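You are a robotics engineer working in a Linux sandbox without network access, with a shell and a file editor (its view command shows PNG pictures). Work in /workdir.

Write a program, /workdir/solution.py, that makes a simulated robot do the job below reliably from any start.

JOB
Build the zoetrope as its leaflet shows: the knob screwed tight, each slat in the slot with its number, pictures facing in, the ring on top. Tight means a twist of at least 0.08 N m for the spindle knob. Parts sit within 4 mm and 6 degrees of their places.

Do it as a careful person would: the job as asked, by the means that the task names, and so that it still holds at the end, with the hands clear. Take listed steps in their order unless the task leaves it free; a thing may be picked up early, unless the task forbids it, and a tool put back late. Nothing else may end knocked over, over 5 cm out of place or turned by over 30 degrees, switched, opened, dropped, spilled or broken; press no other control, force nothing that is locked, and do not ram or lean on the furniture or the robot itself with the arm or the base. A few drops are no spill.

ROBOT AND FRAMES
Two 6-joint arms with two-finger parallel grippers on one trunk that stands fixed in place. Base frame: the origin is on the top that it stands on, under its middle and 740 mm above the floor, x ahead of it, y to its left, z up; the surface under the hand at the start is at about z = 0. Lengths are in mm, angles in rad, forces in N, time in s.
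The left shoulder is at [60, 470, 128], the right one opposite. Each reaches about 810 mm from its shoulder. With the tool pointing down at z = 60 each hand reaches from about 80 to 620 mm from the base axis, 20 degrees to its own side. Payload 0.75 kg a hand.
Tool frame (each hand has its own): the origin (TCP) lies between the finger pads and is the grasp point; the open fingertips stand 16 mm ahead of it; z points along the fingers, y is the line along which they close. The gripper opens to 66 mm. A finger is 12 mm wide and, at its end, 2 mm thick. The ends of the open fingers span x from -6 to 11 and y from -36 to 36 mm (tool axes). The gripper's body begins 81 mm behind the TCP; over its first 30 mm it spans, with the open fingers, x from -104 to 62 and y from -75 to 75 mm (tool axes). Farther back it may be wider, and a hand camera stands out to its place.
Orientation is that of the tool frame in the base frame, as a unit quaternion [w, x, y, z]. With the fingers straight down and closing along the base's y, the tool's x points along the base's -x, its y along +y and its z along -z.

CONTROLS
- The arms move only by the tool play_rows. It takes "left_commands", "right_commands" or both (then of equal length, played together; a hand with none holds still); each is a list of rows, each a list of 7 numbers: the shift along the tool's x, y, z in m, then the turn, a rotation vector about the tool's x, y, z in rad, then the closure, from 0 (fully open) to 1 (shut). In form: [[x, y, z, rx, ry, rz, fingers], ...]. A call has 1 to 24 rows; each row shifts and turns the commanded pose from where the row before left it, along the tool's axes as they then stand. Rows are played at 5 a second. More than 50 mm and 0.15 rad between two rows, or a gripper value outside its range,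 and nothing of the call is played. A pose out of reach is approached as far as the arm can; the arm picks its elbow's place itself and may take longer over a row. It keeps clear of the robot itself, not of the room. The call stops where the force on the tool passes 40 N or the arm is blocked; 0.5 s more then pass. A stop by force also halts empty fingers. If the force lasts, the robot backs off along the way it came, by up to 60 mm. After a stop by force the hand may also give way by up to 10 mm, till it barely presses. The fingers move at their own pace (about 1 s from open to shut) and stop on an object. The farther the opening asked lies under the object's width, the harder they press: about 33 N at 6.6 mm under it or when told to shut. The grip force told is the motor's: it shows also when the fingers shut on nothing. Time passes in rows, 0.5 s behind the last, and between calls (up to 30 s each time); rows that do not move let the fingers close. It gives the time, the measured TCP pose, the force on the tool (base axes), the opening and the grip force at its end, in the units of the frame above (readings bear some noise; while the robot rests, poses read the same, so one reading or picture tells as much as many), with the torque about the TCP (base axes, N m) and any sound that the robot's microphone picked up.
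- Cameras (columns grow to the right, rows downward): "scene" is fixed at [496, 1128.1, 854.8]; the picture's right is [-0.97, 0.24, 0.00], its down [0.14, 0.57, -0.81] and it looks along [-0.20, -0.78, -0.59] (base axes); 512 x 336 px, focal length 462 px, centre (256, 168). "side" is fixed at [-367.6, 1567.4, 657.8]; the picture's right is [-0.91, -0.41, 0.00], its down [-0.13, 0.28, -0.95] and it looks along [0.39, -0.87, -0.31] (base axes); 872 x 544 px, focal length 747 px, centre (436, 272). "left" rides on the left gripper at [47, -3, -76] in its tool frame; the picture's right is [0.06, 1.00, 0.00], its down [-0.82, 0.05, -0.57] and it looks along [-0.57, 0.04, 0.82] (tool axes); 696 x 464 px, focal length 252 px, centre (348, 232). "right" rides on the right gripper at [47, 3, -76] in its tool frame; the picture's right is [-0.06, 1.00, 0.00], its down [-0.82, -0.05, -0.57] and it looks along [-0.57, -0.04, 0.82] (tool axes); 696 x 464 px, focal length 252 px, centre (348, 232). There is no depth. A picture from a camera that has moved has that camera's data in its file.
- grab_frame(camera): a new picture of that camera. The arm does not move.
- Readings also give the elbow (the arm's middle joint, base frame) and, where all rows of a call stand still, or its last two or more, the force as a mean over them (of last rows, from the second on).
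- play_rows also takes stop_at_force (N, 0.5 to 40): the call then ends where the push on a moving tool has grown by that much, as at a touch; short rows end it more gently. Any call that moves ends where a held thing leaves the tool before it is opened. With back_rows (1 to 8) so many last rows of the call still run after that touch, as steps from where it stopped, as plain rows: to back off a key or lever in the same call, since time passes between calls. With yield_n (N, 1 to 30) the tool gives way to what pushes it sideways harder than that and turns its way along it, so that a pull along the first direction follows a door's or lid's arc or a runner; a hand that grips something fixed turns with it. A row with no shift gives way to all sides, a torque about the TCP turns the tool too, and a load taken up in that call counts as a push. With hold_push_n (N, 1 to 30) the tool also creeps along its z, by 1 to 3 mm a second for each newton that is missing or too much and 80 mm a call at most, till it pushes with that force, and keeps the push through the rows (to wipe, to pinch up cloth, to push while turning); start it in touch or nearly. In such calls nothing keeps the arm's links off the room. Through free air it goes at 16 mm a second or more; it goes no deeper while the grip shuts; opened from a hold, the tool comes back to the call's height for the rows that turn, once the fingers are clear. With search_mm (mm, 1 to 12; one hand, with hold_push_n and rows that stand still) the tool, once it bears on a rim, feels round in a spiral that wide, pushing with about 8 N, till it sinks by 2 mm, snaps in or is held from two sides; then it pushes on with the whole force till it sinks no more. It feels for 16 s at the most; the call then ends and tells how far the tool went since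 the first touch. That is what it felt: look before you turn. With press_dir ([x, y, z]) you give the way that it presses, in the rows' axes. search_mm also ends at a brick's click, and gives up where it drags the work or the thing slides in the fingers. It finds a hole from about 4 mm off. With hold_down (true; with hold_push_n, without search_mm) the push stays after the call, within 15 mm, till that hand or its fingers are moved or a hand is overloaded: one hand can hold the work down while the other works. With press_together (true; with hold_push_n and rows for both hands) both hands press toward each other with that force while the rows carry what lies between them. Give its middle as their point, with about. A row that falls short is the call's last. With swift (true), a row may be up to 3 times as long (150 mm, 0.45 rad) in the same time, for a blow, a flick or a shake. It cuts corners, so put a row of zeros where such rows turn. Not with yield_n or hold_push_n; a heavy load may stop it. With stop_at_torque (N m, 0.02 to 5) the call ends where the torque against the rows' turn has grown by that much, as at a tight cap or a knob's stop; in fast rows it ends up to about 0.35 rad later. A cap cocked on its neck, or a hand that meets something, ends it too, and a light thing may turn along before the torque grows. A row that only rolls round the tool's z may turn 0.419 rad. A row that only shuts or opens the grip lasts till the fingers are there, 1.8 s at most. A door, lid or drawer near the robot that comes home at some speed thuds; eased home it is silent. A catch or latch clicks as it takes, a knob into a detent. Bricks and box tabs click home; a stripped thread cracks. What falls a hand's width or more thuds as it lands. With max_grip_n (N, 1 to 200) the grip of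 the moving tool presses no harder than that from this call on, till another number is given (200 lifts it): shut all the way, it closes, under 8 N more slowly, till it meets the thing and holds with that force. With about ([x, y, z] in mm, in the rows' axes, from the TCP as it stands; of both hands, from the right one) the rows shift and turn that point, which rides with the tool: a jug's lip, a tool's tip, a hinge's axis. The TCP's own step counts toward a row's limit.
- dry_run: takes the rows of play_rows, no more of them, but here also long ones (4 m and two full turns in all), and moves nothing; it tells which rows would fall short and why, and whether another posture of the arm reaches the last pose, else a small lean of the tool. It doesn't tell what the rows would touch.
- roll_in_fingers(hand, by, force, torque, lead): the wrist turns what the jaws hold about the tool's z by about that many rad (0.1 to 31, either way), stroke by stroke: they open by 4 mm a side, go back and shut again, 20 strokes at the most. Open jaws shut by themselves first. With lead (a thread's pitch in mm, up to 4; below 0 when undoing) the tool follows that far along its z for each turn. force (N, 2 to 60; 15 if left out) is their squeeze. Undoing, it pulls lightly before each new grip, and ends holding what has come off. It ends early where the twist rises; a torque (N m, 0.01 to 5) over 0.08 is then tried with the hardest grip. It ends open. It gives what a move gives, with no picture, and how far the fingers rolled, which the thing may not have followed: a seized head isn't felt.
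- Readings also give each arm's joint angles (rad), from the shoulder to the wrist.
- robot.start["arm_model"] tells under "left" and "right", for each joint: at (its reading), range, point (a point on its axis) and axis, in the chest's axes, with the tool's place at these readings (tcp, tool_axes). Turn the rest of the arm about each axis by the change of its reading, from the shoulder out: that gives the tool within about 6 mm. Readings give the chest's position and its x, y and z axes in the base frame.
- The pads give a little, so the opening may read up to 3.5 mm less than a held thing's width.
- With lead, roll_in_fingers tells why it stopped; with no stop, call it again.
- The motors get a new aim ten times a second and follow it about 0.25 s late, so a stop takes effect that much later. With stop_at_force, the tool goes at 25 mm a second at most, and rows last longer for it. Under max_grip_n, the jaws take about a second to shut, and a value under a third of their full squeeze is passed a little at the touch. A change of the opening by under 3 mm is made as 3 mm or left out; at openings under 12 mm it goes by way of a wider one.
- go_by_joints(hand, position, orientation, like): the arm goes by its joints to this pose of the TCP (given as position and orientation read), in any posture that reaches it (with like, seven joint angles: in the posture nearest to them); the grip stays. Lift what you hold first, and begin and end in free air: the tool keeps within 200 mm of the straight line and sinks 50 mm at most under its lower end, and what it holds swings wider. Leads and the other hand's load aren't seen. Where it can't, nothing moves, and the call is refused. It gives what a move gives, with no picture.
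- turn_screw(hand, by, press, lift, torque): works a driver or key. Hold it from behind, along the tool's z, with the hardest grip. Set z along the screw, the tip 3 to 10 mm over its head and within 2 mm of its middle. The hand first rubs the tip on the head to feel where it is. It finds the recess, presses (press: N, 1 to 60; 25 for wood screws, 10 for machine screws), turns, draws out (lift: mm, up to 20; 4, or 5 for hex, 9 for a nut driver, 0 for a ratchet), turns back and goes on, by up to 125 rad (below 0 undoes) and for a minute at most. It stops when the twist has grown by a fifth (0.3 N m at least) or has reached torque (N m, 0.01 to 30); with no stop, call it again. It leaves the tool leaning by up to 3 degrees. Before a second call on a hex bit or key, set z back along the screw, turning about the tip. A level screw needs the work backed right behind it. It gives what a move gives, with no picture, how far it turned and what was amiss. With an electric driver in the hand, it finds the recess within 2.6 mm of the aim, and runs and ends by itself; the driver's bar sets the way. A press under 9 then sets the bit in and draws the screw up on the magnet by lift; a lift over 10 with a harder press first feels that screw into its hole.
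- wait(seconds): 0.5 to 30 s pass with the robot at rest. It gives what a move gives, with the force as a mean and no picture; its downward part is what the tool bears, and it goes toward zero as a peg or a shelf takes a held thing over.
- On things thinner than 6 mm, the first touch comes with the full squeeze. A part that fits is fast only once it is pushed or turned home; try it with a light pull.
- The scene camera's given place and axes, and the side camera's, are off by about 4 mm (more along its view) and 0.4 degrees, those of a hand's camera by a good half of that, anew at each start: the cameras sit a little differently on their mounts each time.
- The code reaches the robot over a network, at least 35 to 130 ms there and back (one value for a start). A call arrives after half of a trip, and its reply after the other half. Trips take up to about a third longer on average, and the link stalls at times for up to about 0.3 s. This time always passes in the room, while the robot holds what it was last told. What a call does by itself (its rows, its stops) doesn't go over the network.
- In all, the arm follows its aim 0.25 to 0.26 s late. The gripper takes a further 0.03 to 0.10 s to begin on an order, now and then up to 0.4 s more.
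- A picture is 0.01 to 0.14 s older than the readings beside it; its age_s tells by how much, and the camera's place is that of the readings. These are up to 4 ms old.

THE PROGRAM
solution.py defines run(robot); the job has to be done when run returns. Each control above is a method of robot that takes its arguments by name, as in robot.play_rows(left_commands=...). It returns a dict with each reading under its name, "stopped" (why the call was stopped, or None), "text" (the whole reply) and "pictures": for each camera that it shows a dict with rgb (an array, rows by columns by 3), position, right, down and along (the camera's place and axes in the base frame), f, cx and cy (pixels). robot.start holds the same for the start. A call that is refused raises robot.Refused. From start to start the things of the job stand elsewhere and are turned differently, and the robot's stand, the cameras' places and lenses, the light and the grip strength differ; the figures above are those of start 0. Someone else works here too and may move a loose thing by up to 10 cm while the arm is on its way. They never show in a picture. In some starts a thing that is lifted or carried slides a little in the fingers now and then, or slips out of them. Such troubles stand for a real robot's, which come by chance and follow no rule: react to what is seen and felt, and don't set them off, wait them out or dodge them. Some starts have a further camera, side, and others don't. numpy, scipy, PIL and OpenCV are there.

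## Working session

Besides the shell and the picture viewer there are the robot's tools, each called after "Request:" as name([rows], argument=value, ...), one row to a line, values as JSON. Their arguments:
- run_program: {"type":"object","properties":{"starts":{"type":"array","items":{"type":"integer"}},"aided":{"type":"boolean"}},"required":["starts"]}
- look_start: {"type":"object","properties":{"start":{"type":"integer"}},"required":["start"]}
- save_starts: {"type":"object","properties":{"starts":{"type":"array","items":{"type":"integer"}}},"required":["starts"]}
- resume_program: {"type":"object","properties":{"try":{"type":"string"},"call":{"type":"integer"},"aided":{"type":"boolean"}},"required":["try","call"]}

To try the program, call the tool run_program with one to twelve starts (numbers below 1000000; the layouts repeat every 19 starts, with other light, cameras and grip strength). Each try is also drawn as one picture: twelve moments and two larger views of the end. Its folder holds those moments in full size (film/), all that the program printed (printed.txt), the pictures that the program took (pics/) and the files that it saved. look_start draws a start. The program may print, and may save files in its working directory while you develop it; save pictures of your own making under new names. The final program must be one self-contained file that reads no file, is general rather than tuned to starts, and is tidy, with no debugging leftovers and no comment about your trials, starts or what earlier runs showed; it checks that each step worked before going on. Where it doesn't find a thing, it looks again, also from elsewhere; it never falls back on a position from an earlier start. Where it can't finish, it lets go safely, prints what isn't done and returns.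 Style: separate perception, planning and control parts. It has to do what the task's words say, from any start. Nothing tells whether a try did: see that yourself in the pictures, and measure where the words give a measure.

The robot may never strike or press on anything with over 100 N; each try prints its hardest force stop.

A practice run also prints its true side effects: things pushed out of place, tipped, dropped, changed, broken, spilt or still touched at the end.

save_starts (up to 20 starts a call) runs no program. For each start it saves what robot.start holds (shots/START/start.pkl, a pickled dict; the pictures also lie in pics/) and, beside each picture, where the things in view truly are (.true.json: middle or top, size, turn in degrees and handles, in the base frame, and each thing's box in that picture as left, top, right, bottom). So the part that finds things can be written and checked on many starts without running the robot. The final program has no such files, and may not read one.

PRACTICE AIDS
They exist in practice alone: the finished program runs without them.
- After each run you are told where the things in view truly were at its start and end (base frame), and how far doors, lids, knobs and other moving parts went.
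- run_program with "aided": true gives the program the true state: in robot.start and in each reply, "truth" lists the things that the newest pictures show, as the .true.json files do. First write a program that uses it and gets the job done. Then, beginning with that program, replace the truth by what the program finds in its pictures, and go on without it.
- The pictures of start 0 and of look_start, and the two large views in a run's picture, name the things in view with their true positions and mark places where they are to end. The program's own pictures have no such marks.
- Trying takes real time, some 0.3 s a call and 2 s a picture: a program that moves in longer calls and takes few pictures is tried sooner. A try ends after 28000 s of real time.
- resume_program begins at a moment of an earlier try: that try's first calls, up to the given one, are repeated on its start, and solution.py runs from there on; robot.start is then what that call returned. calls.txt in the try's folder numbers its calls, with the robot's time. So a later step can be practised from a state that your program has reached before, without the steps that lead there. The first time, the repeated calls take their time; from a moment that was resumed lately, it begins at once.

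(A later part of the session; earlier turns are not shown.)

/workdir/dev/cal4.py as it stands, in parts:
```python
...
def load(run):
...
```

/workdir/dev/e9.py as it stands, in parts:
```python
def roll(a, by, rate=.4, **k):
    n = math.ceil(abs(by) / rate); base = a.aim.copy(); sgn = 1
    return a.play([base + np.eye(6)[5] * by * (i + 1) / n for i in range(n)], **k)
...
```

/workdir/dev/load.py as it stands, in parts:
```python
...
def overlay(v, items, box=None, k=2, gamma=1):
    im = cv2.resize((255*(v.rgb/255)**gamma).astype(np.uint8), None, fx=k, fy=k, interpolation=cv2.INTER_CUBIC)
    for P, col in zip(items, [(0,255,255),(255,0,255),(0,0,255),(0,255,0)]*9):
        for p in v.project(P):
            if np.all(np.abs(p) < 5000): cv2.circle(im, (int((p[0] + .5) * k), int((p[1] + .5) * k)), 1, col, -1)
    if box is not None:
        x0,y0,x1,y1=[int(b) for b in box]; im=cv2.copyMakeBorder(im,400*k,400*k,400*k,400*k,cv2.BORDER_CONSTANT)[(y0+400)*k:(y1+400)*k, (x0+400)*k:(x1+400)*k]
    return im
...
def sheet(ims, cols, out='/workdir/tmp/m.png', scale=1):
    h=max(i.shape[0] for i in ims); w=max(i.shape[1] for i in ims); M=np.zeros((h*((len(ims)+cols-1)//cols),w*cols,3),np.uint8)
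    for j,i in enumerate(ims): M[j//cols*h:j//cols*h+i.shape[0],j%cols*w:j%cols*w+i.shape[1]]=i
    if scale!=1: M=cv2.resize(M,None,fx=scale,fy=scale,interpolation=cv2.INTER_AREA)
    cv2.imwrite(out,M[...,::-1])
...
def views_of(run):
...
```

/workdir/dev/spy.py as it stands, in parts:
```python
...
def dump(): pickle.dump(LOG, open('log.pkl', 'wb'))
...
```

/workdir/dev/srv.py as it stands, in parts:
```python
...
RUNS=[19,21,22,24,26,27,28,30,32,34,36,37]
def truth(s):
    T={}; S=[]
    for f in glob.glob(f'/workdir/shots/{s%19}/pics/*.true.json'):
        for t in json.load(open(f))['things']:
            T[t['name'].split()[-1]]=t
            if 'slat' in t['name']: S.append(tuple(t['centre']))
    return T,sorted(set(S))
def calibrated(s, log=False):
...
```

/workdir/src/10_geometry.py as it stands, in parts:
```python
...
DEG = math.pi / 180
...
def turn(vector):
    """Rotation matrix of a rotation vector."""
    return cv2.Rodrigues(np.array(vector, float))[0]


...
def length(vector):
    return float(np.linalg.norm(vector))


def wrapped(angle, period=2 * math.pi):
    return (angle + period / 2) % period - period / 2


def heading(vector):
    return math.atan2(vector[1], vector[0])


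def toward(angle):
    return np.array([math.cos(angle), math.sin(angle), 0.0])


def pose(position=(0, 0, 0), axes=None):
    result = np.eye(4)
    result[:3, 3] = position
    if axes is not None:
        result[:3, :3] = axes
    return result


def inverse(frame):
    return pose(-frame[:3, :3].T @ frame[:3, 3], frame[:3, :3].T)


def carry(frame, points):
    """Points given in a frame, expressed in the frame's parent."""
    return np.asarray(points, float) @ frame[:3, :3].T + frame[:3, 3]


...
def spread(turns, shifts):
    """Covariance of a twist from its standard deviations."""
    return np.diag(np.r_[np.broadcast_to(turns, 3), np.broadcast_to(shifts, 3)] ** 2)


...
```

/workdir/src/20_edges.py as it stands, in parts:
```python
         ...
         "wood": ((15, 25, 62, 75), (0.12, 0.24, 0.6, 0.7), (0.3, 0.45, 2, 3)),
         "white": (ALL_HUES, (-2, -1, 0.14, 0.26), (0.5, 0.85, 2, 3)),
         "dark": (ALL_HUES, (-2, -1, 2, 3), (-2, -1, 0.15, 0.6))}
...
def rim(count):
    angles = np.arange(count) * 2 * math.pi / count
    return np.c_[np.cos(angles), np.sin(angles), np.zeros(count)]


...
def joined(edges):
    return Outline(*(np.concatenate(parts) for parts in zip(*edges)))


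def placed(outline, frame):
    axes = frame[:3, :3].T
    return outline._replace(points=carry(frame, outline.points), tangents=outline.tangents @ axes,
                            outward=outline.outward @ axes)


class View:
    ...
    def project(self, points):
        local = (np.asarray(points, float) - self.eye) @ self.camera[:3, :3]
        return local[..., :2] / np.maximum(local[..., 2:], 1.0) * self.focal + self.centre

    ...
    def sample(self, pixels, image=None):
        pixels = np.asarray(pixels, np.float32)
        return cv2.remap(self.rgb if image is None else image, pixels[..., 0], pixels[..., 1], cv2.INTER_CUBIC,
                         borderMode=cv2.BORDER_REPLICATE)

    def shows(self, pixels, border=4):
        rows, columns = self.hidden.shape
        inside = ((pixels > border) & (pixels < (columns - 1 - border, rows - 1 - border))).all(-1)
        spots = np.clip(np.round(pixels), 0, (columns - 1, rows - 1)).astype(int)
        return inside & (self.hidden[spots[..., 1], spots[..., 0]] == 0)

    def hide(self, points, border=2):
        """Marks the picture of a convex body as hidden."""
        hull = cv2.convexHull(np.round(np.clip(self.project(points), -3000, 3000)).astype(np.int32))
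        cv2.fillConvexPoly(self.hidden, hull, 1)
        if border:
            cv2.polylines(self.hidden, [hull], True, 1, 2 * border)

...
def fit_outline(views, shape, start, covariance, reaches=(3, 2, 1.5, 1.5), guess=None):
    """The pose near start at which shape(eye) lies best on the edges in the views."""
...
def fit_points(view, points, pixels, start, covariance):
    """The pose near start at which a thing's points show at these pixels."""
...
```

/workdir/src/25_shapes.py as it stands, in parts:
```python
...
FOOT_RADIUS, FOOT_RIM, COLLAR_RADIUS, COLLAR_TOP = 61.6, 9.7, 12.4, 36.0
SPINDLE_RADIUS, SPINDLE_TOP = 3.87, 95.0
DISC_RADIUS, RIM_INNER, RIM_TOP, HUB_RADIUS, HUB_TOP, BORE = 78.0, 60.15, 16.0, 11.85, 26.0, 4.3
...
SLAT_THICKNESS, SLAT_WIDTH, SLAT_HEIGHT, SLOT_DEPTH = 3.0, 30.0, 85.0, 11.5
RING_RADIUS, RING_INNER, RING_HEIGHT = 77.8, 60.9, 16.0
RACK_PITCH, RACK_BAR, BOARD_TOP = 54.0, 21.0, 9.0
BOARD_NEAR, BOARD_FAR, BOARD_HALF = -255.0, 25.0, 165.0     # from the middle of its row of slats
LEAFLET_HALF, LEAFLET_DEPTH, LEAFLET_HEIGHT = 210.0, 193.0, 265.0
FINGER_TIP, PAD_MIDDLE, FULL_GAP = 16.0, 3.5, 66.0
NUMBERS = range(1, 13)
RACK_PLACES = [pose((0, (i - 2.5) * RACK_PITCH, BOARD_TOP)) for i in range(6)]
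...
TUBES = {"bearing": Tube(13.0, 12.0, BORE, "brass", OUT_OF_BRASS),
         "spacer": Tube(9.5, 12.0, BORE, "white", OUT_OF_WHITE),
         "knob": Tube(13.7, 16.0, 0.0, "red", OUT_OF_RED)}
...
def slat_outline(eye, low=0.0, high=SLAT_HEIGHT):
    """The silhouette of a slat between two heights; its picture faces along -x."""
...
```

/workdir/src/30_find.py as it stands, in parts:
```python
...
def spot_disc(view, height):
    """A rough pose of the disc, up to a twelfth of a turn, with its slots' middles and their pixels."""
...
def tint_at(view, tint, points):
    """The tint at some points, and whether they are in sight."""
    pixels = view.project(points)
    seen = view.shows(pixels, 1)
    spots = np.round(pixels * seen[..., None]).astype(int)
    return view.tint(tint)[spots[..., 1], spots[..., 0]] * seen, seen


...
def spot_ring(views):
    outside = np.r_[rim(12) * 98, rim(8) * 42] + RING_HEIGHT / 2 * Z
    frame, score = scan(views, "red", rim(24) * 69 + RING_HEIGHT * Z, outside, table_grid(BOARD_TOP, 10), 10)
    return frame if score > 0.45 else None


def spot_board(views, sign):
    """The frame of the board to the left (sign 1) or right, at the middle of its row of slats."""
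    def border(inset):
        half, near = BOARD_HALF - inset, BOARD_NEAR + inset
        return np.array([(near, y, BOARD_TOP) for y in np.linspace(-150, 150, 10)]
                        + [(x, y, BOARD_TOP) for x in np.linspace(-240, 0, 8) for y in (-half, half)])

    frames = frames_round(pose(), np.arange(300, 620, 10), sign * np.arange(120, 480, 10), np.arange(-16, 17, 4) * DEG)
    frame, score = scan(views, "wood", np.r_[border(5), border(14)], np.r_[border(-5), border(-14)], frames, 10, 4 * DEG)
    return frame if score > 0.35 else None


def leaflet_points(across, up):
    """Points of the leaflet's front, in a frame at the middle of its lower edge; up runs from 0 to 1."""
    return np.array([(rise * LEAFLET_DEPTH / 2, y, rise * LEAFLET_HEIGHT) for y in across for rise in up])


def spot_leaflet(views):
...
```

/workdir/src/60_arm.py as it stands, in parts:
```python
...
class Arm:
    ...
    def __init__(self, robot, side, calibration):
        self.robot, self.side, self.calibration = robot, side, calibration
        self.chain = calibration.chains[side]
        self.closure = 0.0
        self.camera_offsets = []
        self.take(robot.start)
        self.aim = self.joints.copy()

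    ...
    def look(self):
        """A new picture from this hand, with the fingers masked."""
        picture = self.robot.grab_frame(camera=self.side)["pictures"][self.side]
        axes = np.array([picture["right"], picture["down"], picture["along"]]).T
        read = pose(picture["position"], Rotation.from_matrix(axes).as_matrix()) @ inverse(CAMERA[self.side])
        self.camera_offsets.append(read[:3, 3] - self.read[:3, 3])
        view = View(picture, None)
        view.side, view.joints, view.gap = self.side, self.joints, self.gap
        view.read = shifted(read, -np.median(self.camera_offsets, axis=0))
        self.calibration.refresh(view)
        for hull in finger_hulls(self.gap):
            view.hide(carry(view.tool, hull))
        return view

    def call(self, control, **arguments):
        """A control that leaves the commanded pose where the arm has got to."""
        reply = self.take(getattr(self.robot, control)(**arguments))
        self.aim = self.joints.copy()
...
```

View /workdir/tmp/m.png

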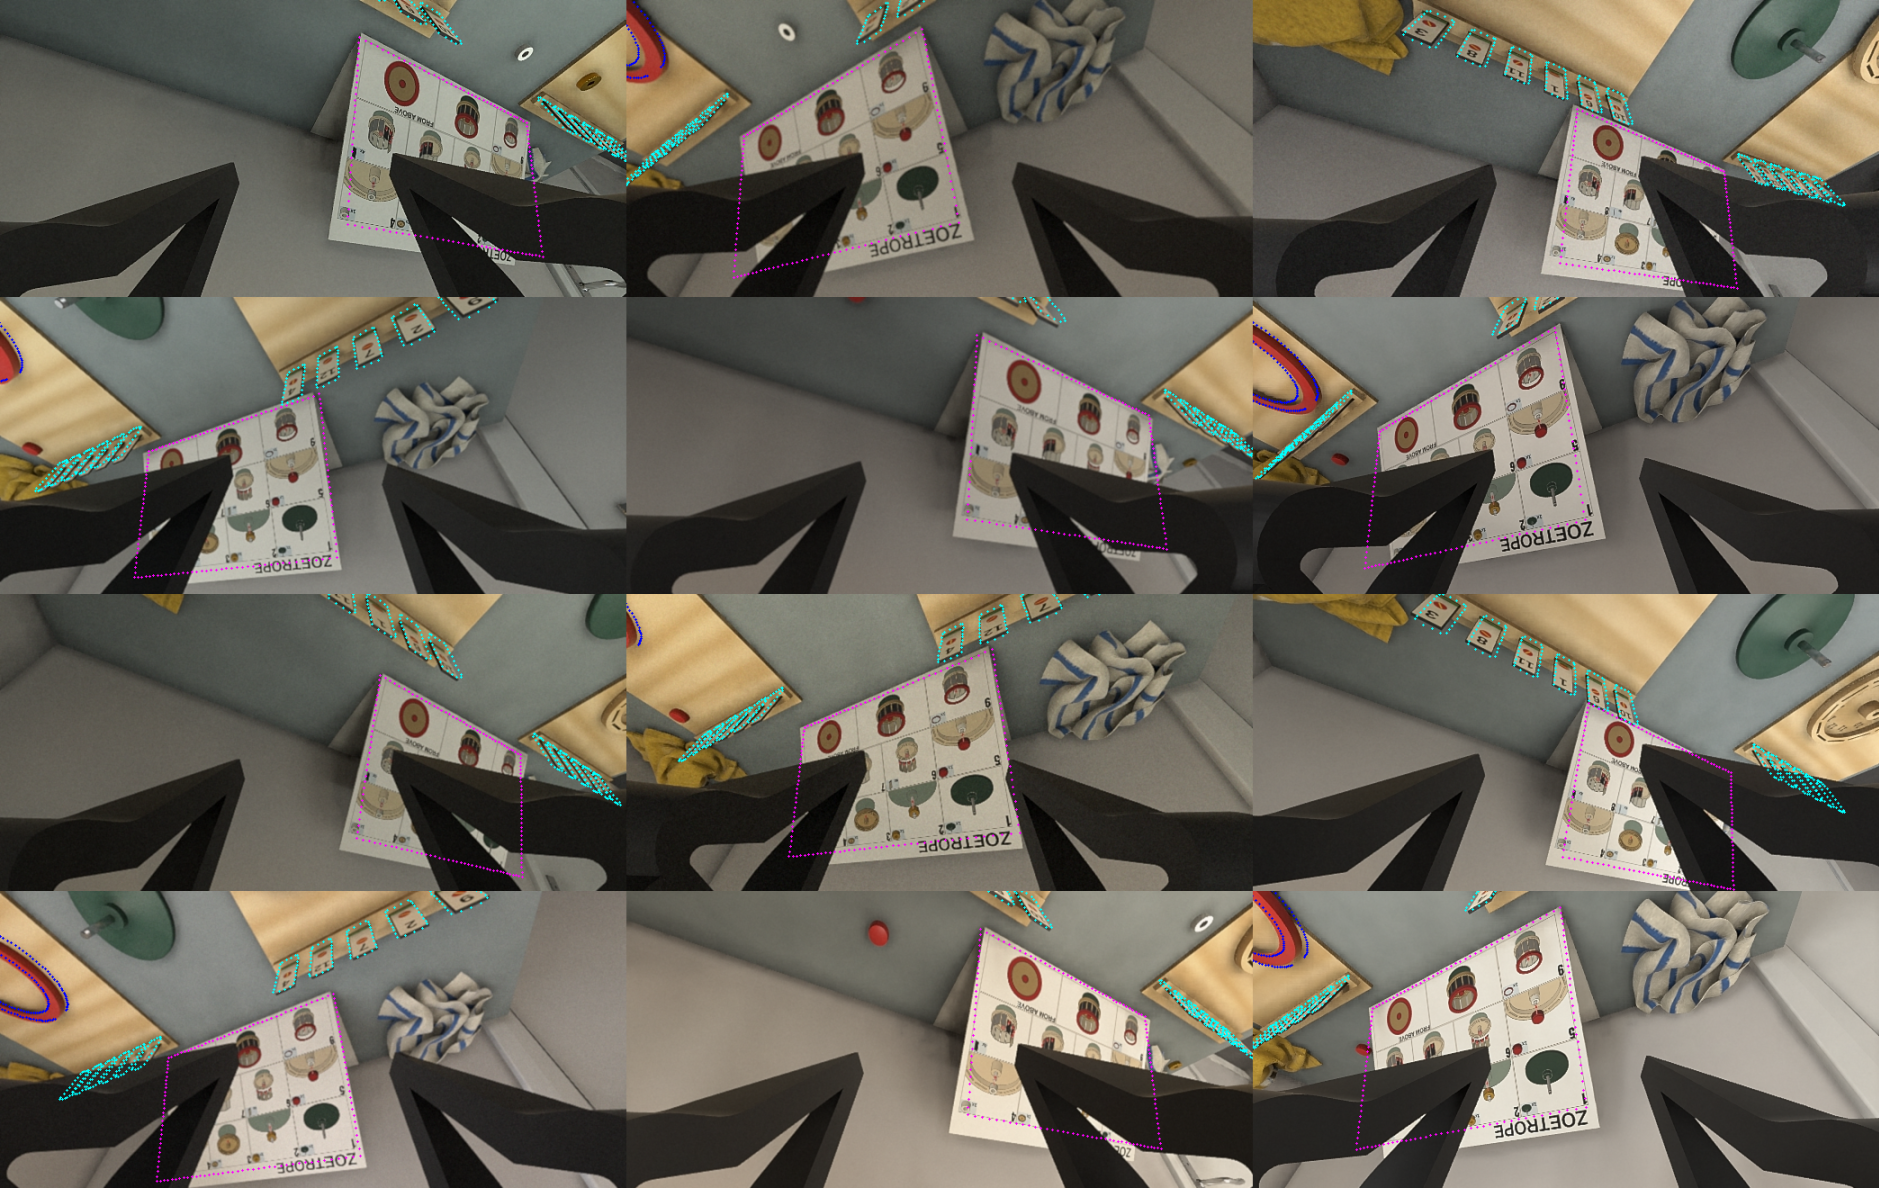

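```bash
cd /workdir && python - <<'E'
p='src/25_shapes.py'; s=open(p).read()
s=s.replace('LEAFLET_HALF, LEAFLET_DEPTH, LEAFLET_HEIGHT = 210.0, 193.0, 265.0','LEAFLET_HALF, LEAFLET_LEAN, LEAFLET_DEPTH, LEAFLET_HEIGHT = 210.0, 134.0, 193.0, 265.0')
s+='''

def drum(radius, low, high, count=16):
    return np.r_[rim(count) * radius + low * Z, rim(count) * radius + high * Z]


def box(xs, ys, zs):
    return np.array(list(itertools.product(xs, ys, zs)), float)


def bodies(name):
    """The corners of convex bodies that together make up a thing; a number stands for that slat."""
    if name in TUBES:
        return [drum(TUBES[name].radius, 0, TUBES[name].height)]
    if name == "foot":
        return [drum(FOOT_RADIUS, 0, FOOT_RIM + 2), drum(COLLAR_RADIUS, 0, COLLAR_TOP, 8),
                drum(SPINDLE_RADIUS, 0, SPINDLE_TOP, 6)]
    if name == "disc":
        return [drum(DISC_RADIUS, 0, RIM_TOP, 24), drum(HUB_RADIUS, 0, HUB_TOP, 8)]
    if name == "ring":
        wall = box((RING_INNER, RING_RADIUS + 1), (-13, 13), (0, RING_HEIGHT))
        return [wall @ turn(step * 20 * DEG * Z) for step in range(18)]
    if name == "leaflet":
        return [np.array([(x, y, z) for y in (-LEAFLET_HALF, LEAFLET_HALF)
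                          for x, z in ((0, 0), (LEAFLET_LEAN, LEAFLET_HEIGHT), (LEAFLET_DEPTH, 0))])]
    return [box((-SLAT_THICKNESS / 2, SLAT_THICKNESS / 2), (-SLAT_WIDTH / 2, SLAT_WIDTH / 2), (0, SLAT_HEIGHT))]
'''
open(p,'w').write(s)
p='src/30_find.py'; s=open(p).read()
s=s.replace('rise * LEAFLET_DEPTH / 2','rise * LEAFLET_LEAN').replace('''4 * DEG)
    return frame if score > 0.2 else None''','''4 * DEG)
    return frame if score > 0.1 else None''')
s+='''

def spot_tubes(views, tube, height=10.0, cell=2.5):
    """Places where a lone patch of a small part's colour and size shows, the likeliest first."""
    xs, ys = np.arange(-60, 760, cell), np.arange(-660, 660, cell)
    ground = np.stack([*np.meshgrid(xs, ys, indexing="ij"), np.full((len(xs), len(ys)), height)], -1)
    size, totals, weights = round(1.5 * tube.radius / cell) | 1, 0, 0.3
    for view in views:
        tint, seen = tint_at(view, tube.tint, ground)
        seen = cv2.blur(seen.astype(np.float32), (size, size))
        inner = cv2.blur(tint.astype(np.float32), (size, size)) / np.maximum(seen, 0.6)
        around = [np.roll(inner, np.round(step[:2] * (2 * tube.radius + 10) / cell).astype(int), (0, 1)) for step in rim(10)]
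        weight = seen * np.minimum(1, (300 / np.linalg.norm(ground - view.eye, axis=2)) ** 3)
        lone = np.maximum(inner - np.sort(around, 0)[-2], 0).astype(np.float32)
        totals, weights = totals + weight * cv2.GaussianBlur(cv2.dilate(lone, np.ones((5, 5))), (0, 0), 1), weights + weight
    scores, places = totals / weights, []
    while scores.max() > 0.08 and len(places) < 6:
        best = np.unravel_index(scores.argmax(), scores.shape)
        places.append((ground[best], float(scores[best])))
        scores[np.linalg.norm(ground - ground[best], axis=2) < 35] = 0
    return places
'''
open(p,'w').write(s)
E
cat > tmp/a.py <<'E'
exec(open('dev/srv.py').read())
for s in RUNS:
    C,V=pickle.load(open(f'tmp/srv{s}.pkl','rb')); T,S=truth(s); t0=time.time()
    for v in V: v.tints={}
    Rr=spot_board(V[:6],-1); Rl=spot_board(V[6:],1); G=spot_ring(V[:6]); Lf=spot_leaflet(V)
    things=[('leaflet',Lf),('ring',G),('foot',C.landmarks['foot']),('disc',C.landmarks['disc'])]+[(1,R@P) for R in (Rr,Rl) for P in RACK_PLACES]
    for v in V:
        for n,F in things:
            for b in bodies(n):
                if (carry(inverse(v.camera),carry(F,b))[:,2]>5).any(): v.hide(carry(F,b),3)
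    out=[]
    for n in TUBES:
        P=spot_tubes(V,TUBES[n]); t=T.get(n)
        out.append(n[:3]+' '+' '.join(('*' if t and length(p[:2]-t['centre'][:2])<16 else '')+f'({p[0]:.0f},{p[1]:.0f}){sc:.2f}' for p,sc in P[:3]))
    print(s,Lf[:2,3],' | '.join(out),round(time.time()-t0,1))
E
python tmp/a.py
```

```text
19 [462.5  35.5] bea *(368,232)0.71 (342,-612)0.23 (362,-660)0.10 | spa *(382,80)0.50 | kno (318,-472)0.71 (210,-115)0.09 3.9
21 [555.5   7.5] bea *(200,328)0.39 | spa *(210,415)0.41 (612,450)0.24 (625,360)0.17 | kno (442,-420)0.83 3.7
22 [464.   37.5] bea *(500,512)0.67 (342,-612)0.21 (362,-660)0.12 | spa *(228,465)0.48 (518,365)0.23 (510,458)0.21 | kno (482,-352)0.75 (385,-245)0.28 (262,-185)0.17 3.7
24 [512.5  87.5] bea *(255,455)0.66 (558,-440)0.16 (432,-378)0.13 | spa *(118,245)0.37 (568,495)0.12 (572,410)0.09 | kno (385,-350)0.69 (400,-382)0.08 3.5
26 [564.  40.] bea *(292,450)0.68 | spa *(202,412)0.46 (610,452)0.34 (618,362)0.25 | kno (238,-82)0.79 (312,-200)0.08 3.9
27 [463.  36.] bea *(515,485)0.72 (338,-610)0.17 (360,-660)0.14 | spa *(325,115)0.40 (518,450)0.32 (520,358)0.31 | kno (525,-312)0.84 4.0
28 [565.5  41.5] bea (568,-470)0.10 (600,-502)0.08 | spa *(708,290)0.16 (735,472)0.12 (750,548)0.11 | kno *(420,-298)0.81 (378,-228)0.12 (400,-200)0.08 4.0
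30 [464.  34.] bea *(320,505)0.59 (328,-608)0.24 (348,-660)0.15 | spa *(30,148)0.28 (518,450)0.22 (572,382)0.13 | kno (478,-252)0.81 3.9
32 [510.   84.5] bea *(245,535)0.55 (552,-578)0.10 (428,402)0.08 | spa (562,500)0.45 (568,412)0.31 (285,-118)0.30 | kno (375,-325)0.83 3.9
34 [570.   31.5] bea *(440,230)0.71 | spa (618,442)0.34 (630,355)0.21 (645,402)0.19 | kno (292,-375)0.72 (402,-275)0.11 4.0
36 [561.5  35.5] bea *(358,518)0.56 (595,-612)0.09 | spa (615,452)0.38 *(190,412)0.31 (618,355)0.26 | kno (635,-222)0.74 3.6
37 [567.5  41.5] bea *(485,200)0.58 | spa (270,-182)0.29 (312,-282)0.27 (420,-175)0.24 | kno (560,-242)0.64 3.7
```

```bash
cd /workdir && cat > tmp/a.py <<'E'
exec(open('dev/srv.py').read())
ims=[]
for s in (32,34,37,36,21,28):
    C,V=pickle.load(open(f'tmp/srv{s}.pkl','rb')); T,S=truth(s); P=np.array(T['spacer']['centre']); row=[]
    for v in sorted(V,key=lambda v:length(v.eye-P)):
        if v.shows(v.project(P)) and len(row)<3: row.append(overlay(v,[],around(v,P,40),3))
    ims+=row+[row[0]*0]*(3-len(row))
sheet(ims,6)
E
python tmp/a.py
```

```text
(no output)
```

View /workdir/tmp/m.png

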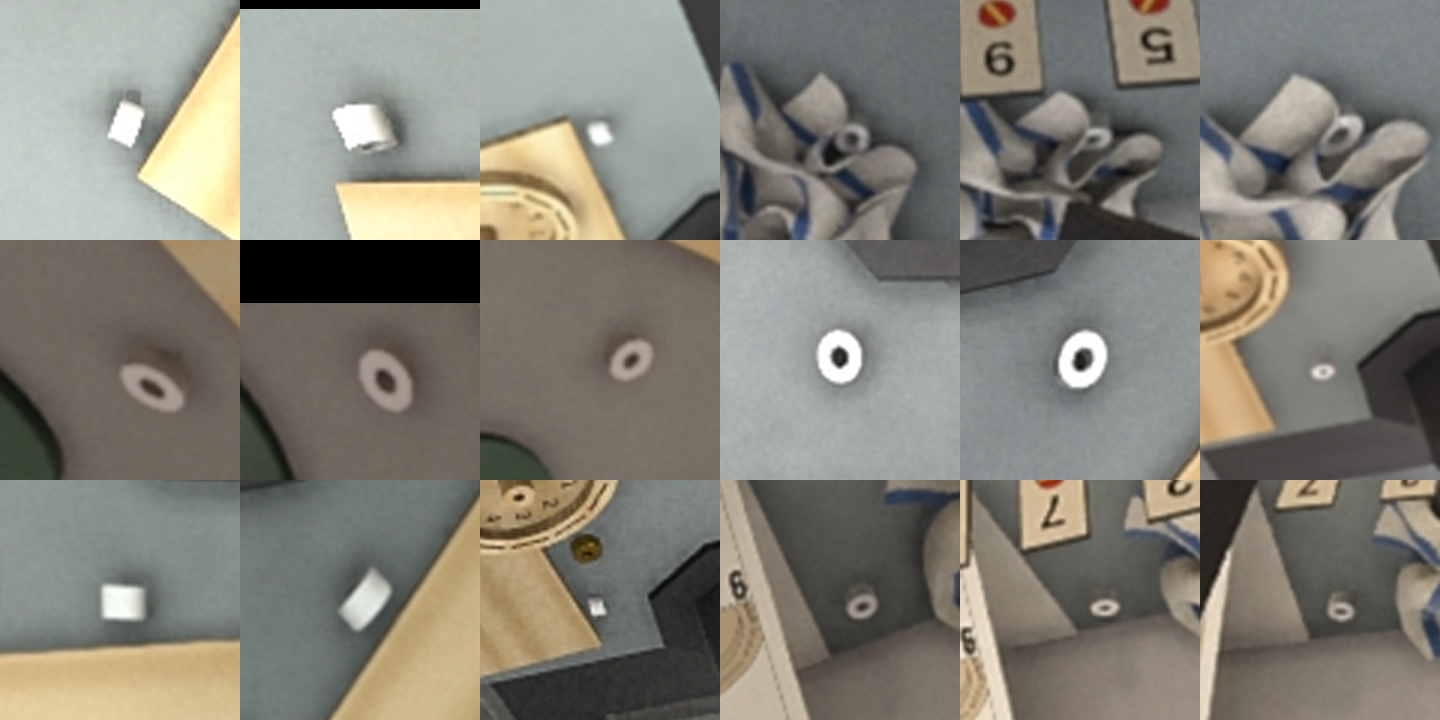

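```bash
cd /workdir && cat > tmp/a.py <<'E'
exec(open('dev/srv.py').read())
def table_colour(view):
    g=np.array([(x,y,0) for x in range(0,700,12) for y in range(-500,500,12)],float); px=view.project(g); ok=view.shows(px)&(np.linalg.norm(g-view.eye,axis=1)<600)
    c=view.sample(px[ok][None])[0] if ok.any() else np.zeros((0,3)); c=c[(c.min(1)>.72*c.max(1))&(c.max(1)>60)&(c.max(1)<245)]
    return np.median(c,0),len(c)
for s in RUNS:
    C,V=pickle.load(open(f'tmp/srv{s}.pkl','rb'))
    print(s,' '.join('%d:%.2f,%.2f'%(c[1],c[0]/c[1],c[2]/c[1]) for c,n in map(table_colour,V[:5]+V[6:11])))
E
python tmp/a.py
```

```text
19 125:0.92,0.94 127:0.92,0.94 95:0.90,0.94 93:0.96,0.94 83:0.91,0.95 111:0.98,0.91 118:0.99,0.90 94:0.97,0.89 109:1.00,0.90 92:0.99,0.91
21 133:0.96,0.97 132:0.96,0.99 141:0.97,0.96 114:0.96,0.95 99:0.96,0.96 142:0.94,0.97 137:0.94,0.98 133:0.97,0.94 116:0.95,0.94 107:0.95,0.96
22 152:0.97,0.96 127:0.97,0.95 83:0.97,0.95 90:1.00,0.94 82:0.98,0.94 131:0.97,0.96 127:0.98,0.96 122:1.00,0.95 128:0.98,0.94 105:1.01,0.94
24 147:0.96,0.92 132:0.97,0.90 96:0.96,0.91 90:0.95,0.92 95:0.95,0.92 139:0.99,0.90 132:0.98,0.90 132:0.99,0.90 129:0.99,0.90 108:0.99,0.88
26 147:0.96,0.97 135:0.95,0.98 137:0.96,0.95 125:0.94,0.92 87:0.97,0.93 129:0.98,0.97 130:0.98,0.97 128:0.99,0.96 129:0.99,0.96 122:0.99,0.96
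27 153:1.01,0.91 144:1.01,0.91 114:1.01,0.90 118:1.06,0.89 106:1.02,0.90 139:0.98,0.95 144:0.98,0.95 139:0.99,0.93 146:1.01,0.93 130:1.01,0.92
28 168:0.96,0.96 153:0.96,0.96 152:0.96,0.96 139:0.95,0.95 126:0.96,0.95 147:1.01,0.92 145:1.01,0.92 144:1.02,0.92 116:1.02,0.91 109:1.05,0.91
30 121:0.95,1.03 113:0.95,1.03 100:0.95,1.04 94:0.99,1.03 86:0.95,1.05 115:0.97,1.01 119:0.97,1.01 108:0.98,1.00 117:0.99,0.99 103:0.99,1.01
32 174:0.94,0.96 176:0.94,0.98 152:0.94,0.97 116:0.93,0.94 108:0.95,0.94 174:0.95,0.97 187:0.95,0.97 162:0.97,0.91 165:0.97,0.94 152:0.96,0.94
34 124:0.97,0.96 122:0.98,0.96 125:0.97,0.93 122:0.99,0.94 93:0.98,0.94 132:0.95,1.01 133:0.96,1.01 142:0.96,0.99 147:0.96,0.99 119:0.96,0.99
36 148:1.00,0.97 142:1.00,0.97 146:1.02,0.96 120:1.01,0.92 102:1.01,0.93 167:0.96,1.00 157:0.97,1.00 174:0.97,0.99 138:0.98,0.97 133:1.03,0.94
37 173:0.97,0.97 170:0.97,0.97 171:0.97,0.97 148:0.97,0.96 141:0.97,0.96 111:1.08,0.91 110:1.09,0.91 108:1.08,0.91 97:1.09,0.90 99:1.12,0.90
```

```bash
cd /workdir && python - <<'E'
p='src/30_find.py'; s=open(p).read()
a=s.index('def spot_tubes')
s=s[:a]+'''def spot_tubes(views, tube, floor, cell=2.0):
    """Places where a lone patch of a small part's colour and size shows, or its bore; the likeliest first."""
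    def neighbours(image, distance):
        steps = np.round(rim(10)[:, :2] * distance / cell).astype(int)
        return np.sort([np.roll(image, step, (0, 1)) for step in steps], 0)

    ground = np.stack(np.meshgrid(np.arange(-60, 760, cell), np.arange(-660, 660, cell), 0, indexing="ij"), -1)[:, :, 0]
    ground[..., 2] = floor(ground) + tube.height
    size, totals, weights = round(1.5 * tube.radius / cell) | 1, 0, 0.3
    for view in views:
        tint, seen = (image.astype(np.float32) for image in tint_at(view, tube.tint, ground))
        seen = cv2.blur(seen, (size, size))
        inner = cv2.blur(tint, (size, size)) / np.maximum(seen, 0.6)
        score = np.maximum(inner - neighbours(inner, 2 * tube.radius + 10)[-2], 0)
        if tube.bore:
            face = neighbours(tint, (tube.radius + tube.bore) / 2)[1]
            score += 2 * np.maximum(face - np.maximum(tint, neighbours(tint, tube.radius + 5)[6]), 0) * (seen > 0.9)
        weight = seen * np.minimum(1, (300 / np.linalg.norm(ground - view.eye, axis=2)) ** 3)
        totals += weight * cv2.GaussianBlur(cv2.dilate(score.astype(np.float32), np.ones((5, 5))), (0, 0), 1)
        weights += weight
    scores, places = totals / weights, []
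    while scores.max() > 0.08 and len(places) < 8:
        best = np.unravel_index(scores.argmax(), scores.shape)
        places.append((ground[best] - tube.height * Z, float(scores[best])))
        scores[np.linalg.norm(ground - ground[best], axis=2) < 25] = 0
    return places


def table_cast(view):
    """The factors that give the grey table its usual colour in this picture, or None where little of it shows."""
    ground = box(np.arange(0, 700, 12), np.arange(-500, 500, 12), [0])
    pixels = view.project(ground)
    pixels = np.round(pixels[view.shows(pixels) & (np.linalg.norm(ground - view.eye, axis=1) < 600)]).astype(int)
    seen = view.rgb[pixels[:, 1], pixels[:, 0]]
    grey = seen[(seen.min(1) > 0.72 * seen.max(1)) & (seen.max(1) > 60) & (seen.max(1) < 245)]
    return np.median((0.96, 1, 0.96) * grey[:, 1:2] / grey, 0) if len(grey) > 200 else None
'''
open(p,'w').write(s)
p='src/20_edges.py'; s=open(p).read()
s=s.replace('(-2, -1, 0.14, 0.26), (0.5, 0.85, 2, 3))','(-2, -1, 0.14, 0.26), (0.3, 1.0, 2, 3))')
open(p,'w').write(s)
p='src/60_arm.py'; s=open(p).read()
s=s.replace('''        self.camera_offsets = []
''','''        self.camera_offsets, self.casts = [], []
''')
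s=s.replace('''            view.hide(carry(view.tool, hull))
        return view
''','''            view.hide(carry(view.tool, hull))
        self.casts += [cast for cast in [table_cast(view)] if cast is not None]
        if self.casts:
            view.rgb *= np.median(self.casts, 0)
        return view
''')
open(p,'w').write(s)
E
cat >> dev/srv.py <<'E'
def floor_of(boards):
    def floor(P):
        h=0
        for B in boards:
            l=carry(inverse(B),P); h=np.maximum(h,9.*((l[...,0]>BOARD_NEAR)&(l[...,0]<BOARD_FAR)&(np.abs(l[...,1])<BOARD_HALF)))
        return h
    return floor
E
cat > tmp/a.py <<'E'
exec(open('dev/srv.py').read())
for s in RUNS:
    C,V=calibrated(s); T,S=truth(s); t0=time.time()
    Rr=spot_board(V[:6],-1); Rl=spot_board(V[6:],1); G=spot_ring(V[:6]); Lf=spot_leaflet(V)
    for v in V: v.tints={}
    pickle.dump((C,V,Rr,Rl),open(f'tmp/srv{s}.pkl','wb'))
    things=[('leaflet',Lf),('ring',G),('foot',C.landmarks['foot']),('disc',C.landmarks['disc'])]+[(1,R@P) for R in (Rr,Rl) for P in RACK_PLACES]
    for v in V:
        for n,F in things:
            for b in bodies(n):
                if (carry(inverse(v.camera),carry(F,b))[:,2]>5).any(): v.hide(carry(F,b),3)
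    out=[]
    for n in TUBES:
        P=spot_tubes(V,TUBES[n],floor_of((Rr,Rl))); t=T.get(n)
        out.append(n[:3]+' '+' '.join(('*' if t and length(p[:2]-t['centre'][:2])<16 else '')+f'({p[0]:.0f},{p[1]:.0f}){sc:.2f}' for p,sc in P[:4 if n=='spacer' else 2]))
    print(s,Lf[:2,3],' | '.join(out),round(time.time()-t0,1))
E
python tmp/a.py
```

```text
19 [462.5  40. ] bea *(364,232)1.69 (340,-612)0.22 | spa *(382,80)1.14 (512,454)0.18 (508,356)0.14 (438,-272)0.10 | kno (316,-472)0.73 (296,-456)0.11 6.4
21 [554.   7.] bea *(198,328)1.08 (498,-650)0.09 | spa *(210,412)0.35 (610,448)0.21 (226,-228)0.17 (612,344)0.14 | kno (436,-416)0.86 (412,-424)0.22 6.0
22 [462.5  38.5] bea *(500,512)2.24 (344,-616)0.21 | spa *(226,462)1.59 (512,456)0.22 (508,358)0.18 (582,342)0.14 | kno (480,-352)0.71 (378,-252)0.27 6.7
24 [511.5  87.5] bea *(254,452)1.81 (556,-440)0.16 | spa *(112,244)0.70 (566,496)0.23 (564,382)0.15 (570,412)0.13 | kno (378,-350)0.71 (398,-334)0.19 5.8
26 [562.5  40. ] bea *(288,446)1.21 (498,-376)0.10 | spa *(204,412)0.32 (608,450)0.23 (606,352)0.18 (626,368)0.14 | kno (238,-82)0.80 (230,-106)0.20 6.0
27 [464.  36.] bea *(516,484)2.22 (340,-612)0.18 | spa *(326,114)0.93 (516,452)0.25 (512,354)0.23 (434,302)0.17 | kno (526,-312)0.83 (506,-328)0.23 5.9
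28 [565.5  40. ] bea (584,-482)0.10 (562,-468)0.09 | spa *(706,290)0.53 (616,364)0.18 (608,464)0.18 (540,-352)0.17 | kno *(414,-296)0.82 (396,-314)0.30 5.8
30 [462.5  34. ] bea *(316,502)1.46 (328,-608)0.23 | spa *(32,148)0.70 (514,450)0.20 (514,358)0.14 (574,384)0.12 | kno (476,-250)0.80 (458,-268)0.41 6.5
32 [511.5  86. ] bea *(240,528)0.96 (552,-578)0.12 | spa (450,522)0.29 (454,402)0.28 (560,500)0.24 *(166,244)0.23 | kno (368,-324)0.82 (350,-342)0.27 5.9
34 [568.5  34. ] bea *(436,230)1.76 (418,248)0.15 | spa (614,442)0.25 (622,340)0.18 (644,402)0.16 (652,486)0.14 | kno (288,-372)0.74 (266,-384)0.19 6.1
36 [564.   32.5] bea *(358,522)1.61 (346,502)0.24 | spa *(190,410)0.97 (534,456)0.22 (534,334)0.21 (316,518)0.20 | kno (632,-226)0.75 (654,-214)0.25 5.5
37 [567.  40.] bea *(478,202)1.91 (466,224)0.15 | spa *(398,136)0.54 (268,-186)0.31 (314,-288)0.27 (414,-178)0.24 | kno (556,-244)0.65 (536,-260)0.14 5.8
```

```bash
cd /workdir && cat > tmp/a.py <<'E'
exec(open('dev/srv.py').read())
ims=[]
def rack_outline(eye): return joined([placed(slat_outline(carry(inverse(P),eye),14),P) for P in RACK_PLACES])
for s in (36,19,34):
    C,V,Rr,Rl=pickle.load(open(f'tmp/srv{s}.pkl','rb')); row=[]
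    for v,B in ((V[5],Rr),(V[11],Rl)):
        f=fit_outline([v],rack_outline,B,spread(1*DEG,(5,5,2)),(8,6,4,3,2,1.5)); print(f.share,f.count)
        for P in RACK_PLACES:
            S=fit_outline([v],lambda e:slat_outline(e,14),f.pose@P,spread(1.5*DEG,(.7,.7,.3)),(3,2,1.5)).pose
            g=np.array([[(-1.5,y,z) for y in np.arange(18,-18,-.25)] for z in np.arange(88,8,-.25)])
            row.append(np.clip(v.sample(v.project(carry(S,g))),0,255).astype(np.uint8))
    ims.append(np.hstack(row))
st,C,V=views_of('009_start16'); row=[]
for v in V[:3]:
    R,p,px=spot_disc(v,48); cov=spread(6*DEG,(40,40,20)); D=fit_outline([v],disc_outline,R,cov,guess=fit_points(v,p,px,R,cov)).pose
    g=np.array([[(x,y,8) for y in np.arange(64,-64,-.25)] for x in np.arange(64,-64,-.25)])
    row.append(np.clip(v.sample(v.project(carry(D,g))),0,255).astype(np.uint8))
ims.append(np.hstack(row))
M=np.zeros((960+512,1728,3),np.uint8); y=0
for i in ims: M[y:y+len(i),:i.shape[1]]=i; y+=len(i)
cv2.imwrite('tmp/m.png',M[...,::-1])
E
python tmp/a.py
```

```text
0.6417910447761194 172
0.804635761589404 243
0.9339622641509434 297
0.7174603174603175 226
0.7356687898089171 231
0.8962264150943396 285
```

View /workdir/tmp/m.png

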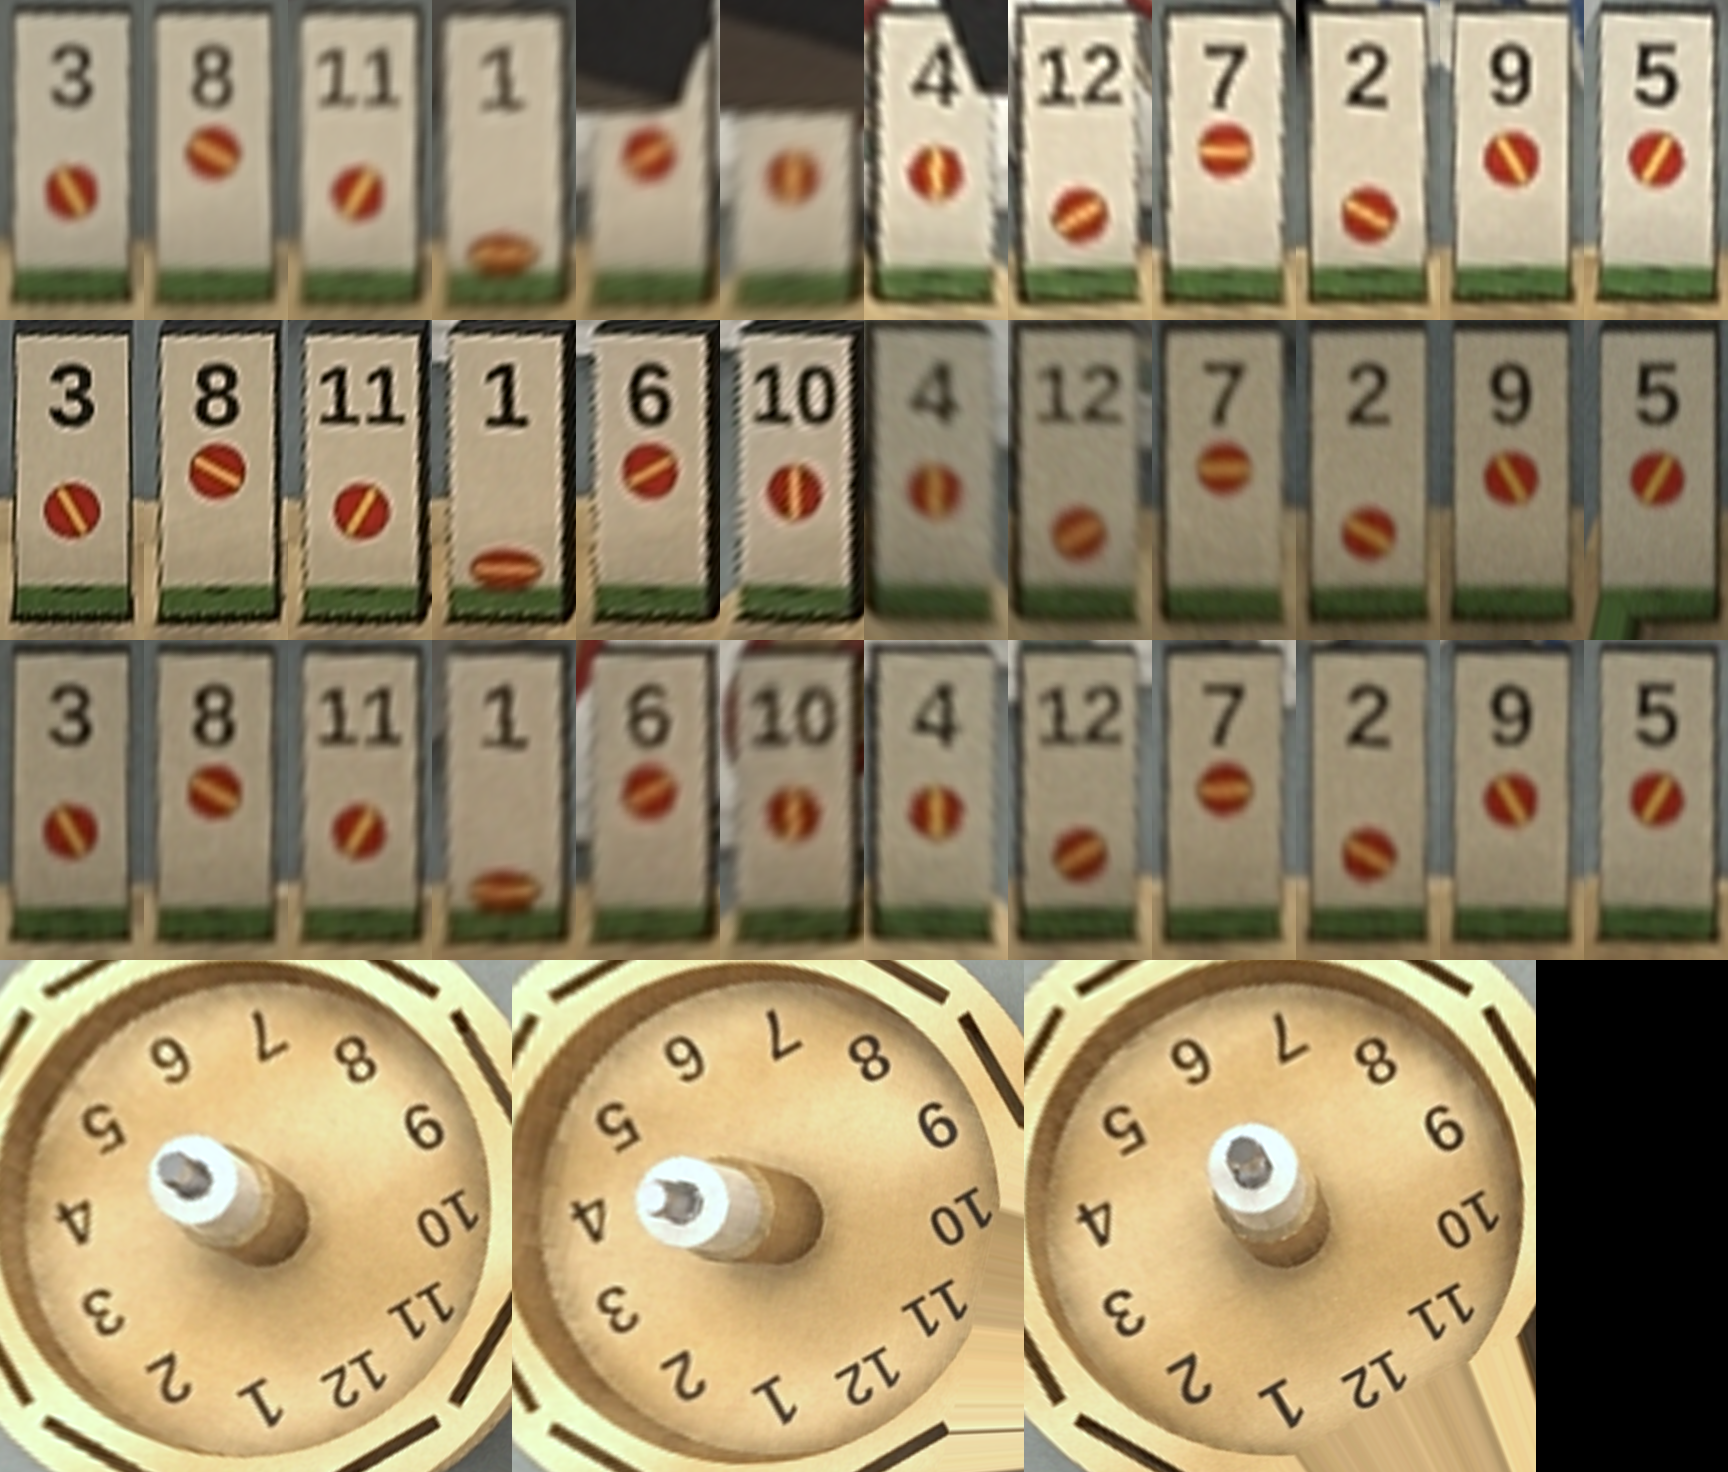

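```bash
cd /workdir && cat > src/35_read.py <<'E'


# ======================================================================================
# Perception: reading the numbers on the slats and on the disc's dial
# ======================================================================================

# Pen strokes of the digits; each point is two hex figures, 0 to 8 across and 0 to 12 upward.
STROKES = ("4c 2b 19 06 13 21 40 61 73 86 79 6b 4c", "1a 4c 40,10 80", "19 2b 4c 6b 79 67 23 00 80",
           "1a 2b 4c 6b 79 67 36 65 73 61 40 21 02", "60 6c 03 83", "7c 1c 16 48 67 74 61 40 21 02",
           "7a 4c 2b 18 13 21 40 61 74 67 48 15", "0c 8c 45 30", "46 27 19 2b 4c 6b 79 67 46 15 03 11 40 71 83 75 46",
           "12 40 61 74 79 6b 4c 2b 18 25 44 77")
DIAL_RADIUS, DIAL_FLOOR, DIAL_TYPE = 45.5, 7.0, 11.0
SLAT_NUMBER_HEIGHT, SLAT_TYPE = 69.0, 15.5


def number_image(number):
    """A number in ink on blank paper, 28 pixels tall on a sheet of 36 by 48."""
    image, figures = np.zeros((144, 192), np.float32), str(number)
    for place, figure in enumerate(figures):
        for stroke in STROKES[int(figure)].split(","):
            points = np.array([(int(x, 16) - 4, 6 - int(y, 16)) for x, y in stroke.split()])
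            points = points * (8.3 - 0.8 * len(figures), 8) + (96 + 76 * (place - (len(figures) - 1) / 2), 72)
            cv2.polylines(image, [points.astype(np.int32)], False, 1, 17)
    return cv2.GaussianBlur(cv2.resize(image, (48, 36), interpolation=cv2.INTER_AREA), (0, 0), 1.3)


NUMBER_IMAGES = {number: number_image(number) for number in NUMBERS}


def likeness(view, middle, right, up, height, numbers):
    """How well print of this height at this place matches each number; zeros where it is out of sight."""
    columns, rows = np.meshgrid(np.arange(-27.5, 28), np.arange(-22.5, 23))
    pixels = view.project(middle + (columns[..., None] * right - rows[..., None] * up) * height / 28)
    if view.shows(pixels).mean() < 0.9:
        return np.zeros(len(numbers))
    ink = -view.sample(pixels).mean(2)
    return np.array([cv2.matchTemplate(ink, NUMBER_IMAGES[n], cv2.TM_CCOEFF_NORMED).max() for n in numbers])


def read_slat(view, slat):
    """How well a slat's face matches each of the twelve numbers."""
    middle = carry(slat, (-SLAT_THICKNESS / 2, 0, SLAT_NUMBER_HEIGHT))
    return likeness(view, middle, -slat[:3, 1], slat[:3, 2], SLAT_TYPE, NUMBERS)


def read_dial(view, disc):
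    """The disc's frame turned by whole slots till its numbers match, or None where the reading is unsure."""
    frames = [disc @ pose(axes=turn(step * 30 * DEG * Z)) for step in range(12)]
    scores = np.array([sum(max(0.0, likeness(view, carry(frame, DIAL_RADIUS * toward(-n * 30 * DEG) + DIAL_FLOOR * Z),
                                             -frame[:3, 1], frame[:3, 0], DIAL_TYPE, [n])[0] - 0.4) for n in NUMBERS)
                       for frame in frames])
    second, best = np.sort(scores)[-2:]
    return frames[scores.argmax()] if best > 1.5 * second + 0.4 else None
E
cat >> src/25_shapes.py <<'E'
E
python - <<'E'
p='/workdir/src/25_shapes.py'; s=open(p).read()
s=s.replace('''

def drum(''','''

def rack_outline(eye):
    return joined([placed(slat_outline(eye - place[:3, 3], RACK_BAR - BOARD_TOP + 2), place) for place in RACK_PLACES])


def drum(''')
open(p,'w').write(s)
E
cat > tmp/a.py <<'E'
exec(open('dev/srv.py').read())
for s in RUNS:
    C,V,Rr,Rl=pickle.load(open(f'tmp/srv{s}.pkl','rb')); out=[]
    for v,B in ((V[5],Rr),(V[11],Rl)):
        f=fit_outline([v],rack_outline,B,spread(1*DEG,(5,5,2)),(8,6,4,3,2,1.5))
        for P in RACK_PLACES:
            S=fit_outline([v],lambda e:slat_outline(e,14),f.pose@P,spread(1.5*DEG,(.7,.7,.3)),(3,2,1.5)).pose
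            r=read_slat(v,S); o=np.sort(r); out.append('%d:%d/%d'%(r.argmax()+1,o[-1]*100,o[-2]*100))
    T,_=truth(s); d=[]
    for v in V[6:9]:
        D=C.landmarks['disc']; f=fit_outline([v],disc_outline,D,spread(.5*DEG,2)); R=read_dial(v,f.pose); d.append(None if R is None else round(wrapped(heading(R[:3,0])-(T['disc']['yaw']+90)*DEG)/DEG))
    print(s,' '.join(out),d)
E
python tmp/a.py
```

```text
19 3:85/79 8:86/78 11:84/73 1:91/69 5:85/84 10:92/68 4:91/78 12:89/78 7:97/74 2:93/78 9:85/81 5:90/81 [None, 1, 1]
21 3:88/80 8:87/78 11:84/76 1:90/74 1:0/0 1:0/0 4:89/74 12:91/76 7:97/73 2:93/75 9:84/80 5:89/80 [0, 0, 0]
22 3:92/84 8:92/84 11:90/78 1:97/78 8:90/88 10:90/66 4:84/69 12:85/70 7:93/68 2:90/71 9:80/77 5:86/74 [None, 1, 1]
24 3:90/82 8:91/82 11:89/75 1:96/78 8:91/89 10:90/69 4:88/70 12:87/72 7:94/71 2:91/74 9:83/79 5:88/77 [None, 1, 1]
26 3:88/79 8:89/80 11:89/75 1:92/76 1:0/0 1:0/0 1:0/0 12:91/77 7:96/74 2:93/77 9:86/81 5:90/81 [1, 1, 1]
27 3:90/82 8:90/80 11:88/74 1:93/73 8:88/86 10:91/66 4:87/70 12:86/71 7:93/68 2:90/71 9:82/78 5:87/74 [None, 0, 0]
28 3:90/81 8:90/81 11:91/78 1:95/74 1:0/0 1:0/0 1:0/0 12:90/76 7:95/73 2:93/75 9:82/79 5:89/78 [None, 1, 1]
30 3:90/81 8:89/80 11:88/76 1:96/78 8:90/88 10:86/67 4:86/69 12:85/70 7:93/68 2:90/71 9:81/77 5:87/75 [None, 0, 0]
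32 3:92/82 8:91/81 11:90/79 1:96/81 8:91/89 10:87/68 4:84/68 12:87/69 7:94/68 2:90/71 9:81/77 5:87/74 [None, 0, 0]
34 3:89/82 8:89/82 11:90/77 1:93/74 8:89/88 10:91/68 4:88/74 12:91/77 7:96/73 2:93/76 9:85/82 5:91/80 [None, 1, 1]
36 3:90/83 8:92/85 11:89/78 1:94/76 1:0/0 1:0/0 1:0/0 12:90/73 7:95/70 2:91/74 9:85/81 5:91/79 [1, 1, 1]
37 3:92/82 8:92/83 11:89/78 1:96/78 8:89/87 10:92/70 1:0/0 12:91/77 7:96/74 2:94/77 9:86/82 5:91/81 [None, 1, 1]
```

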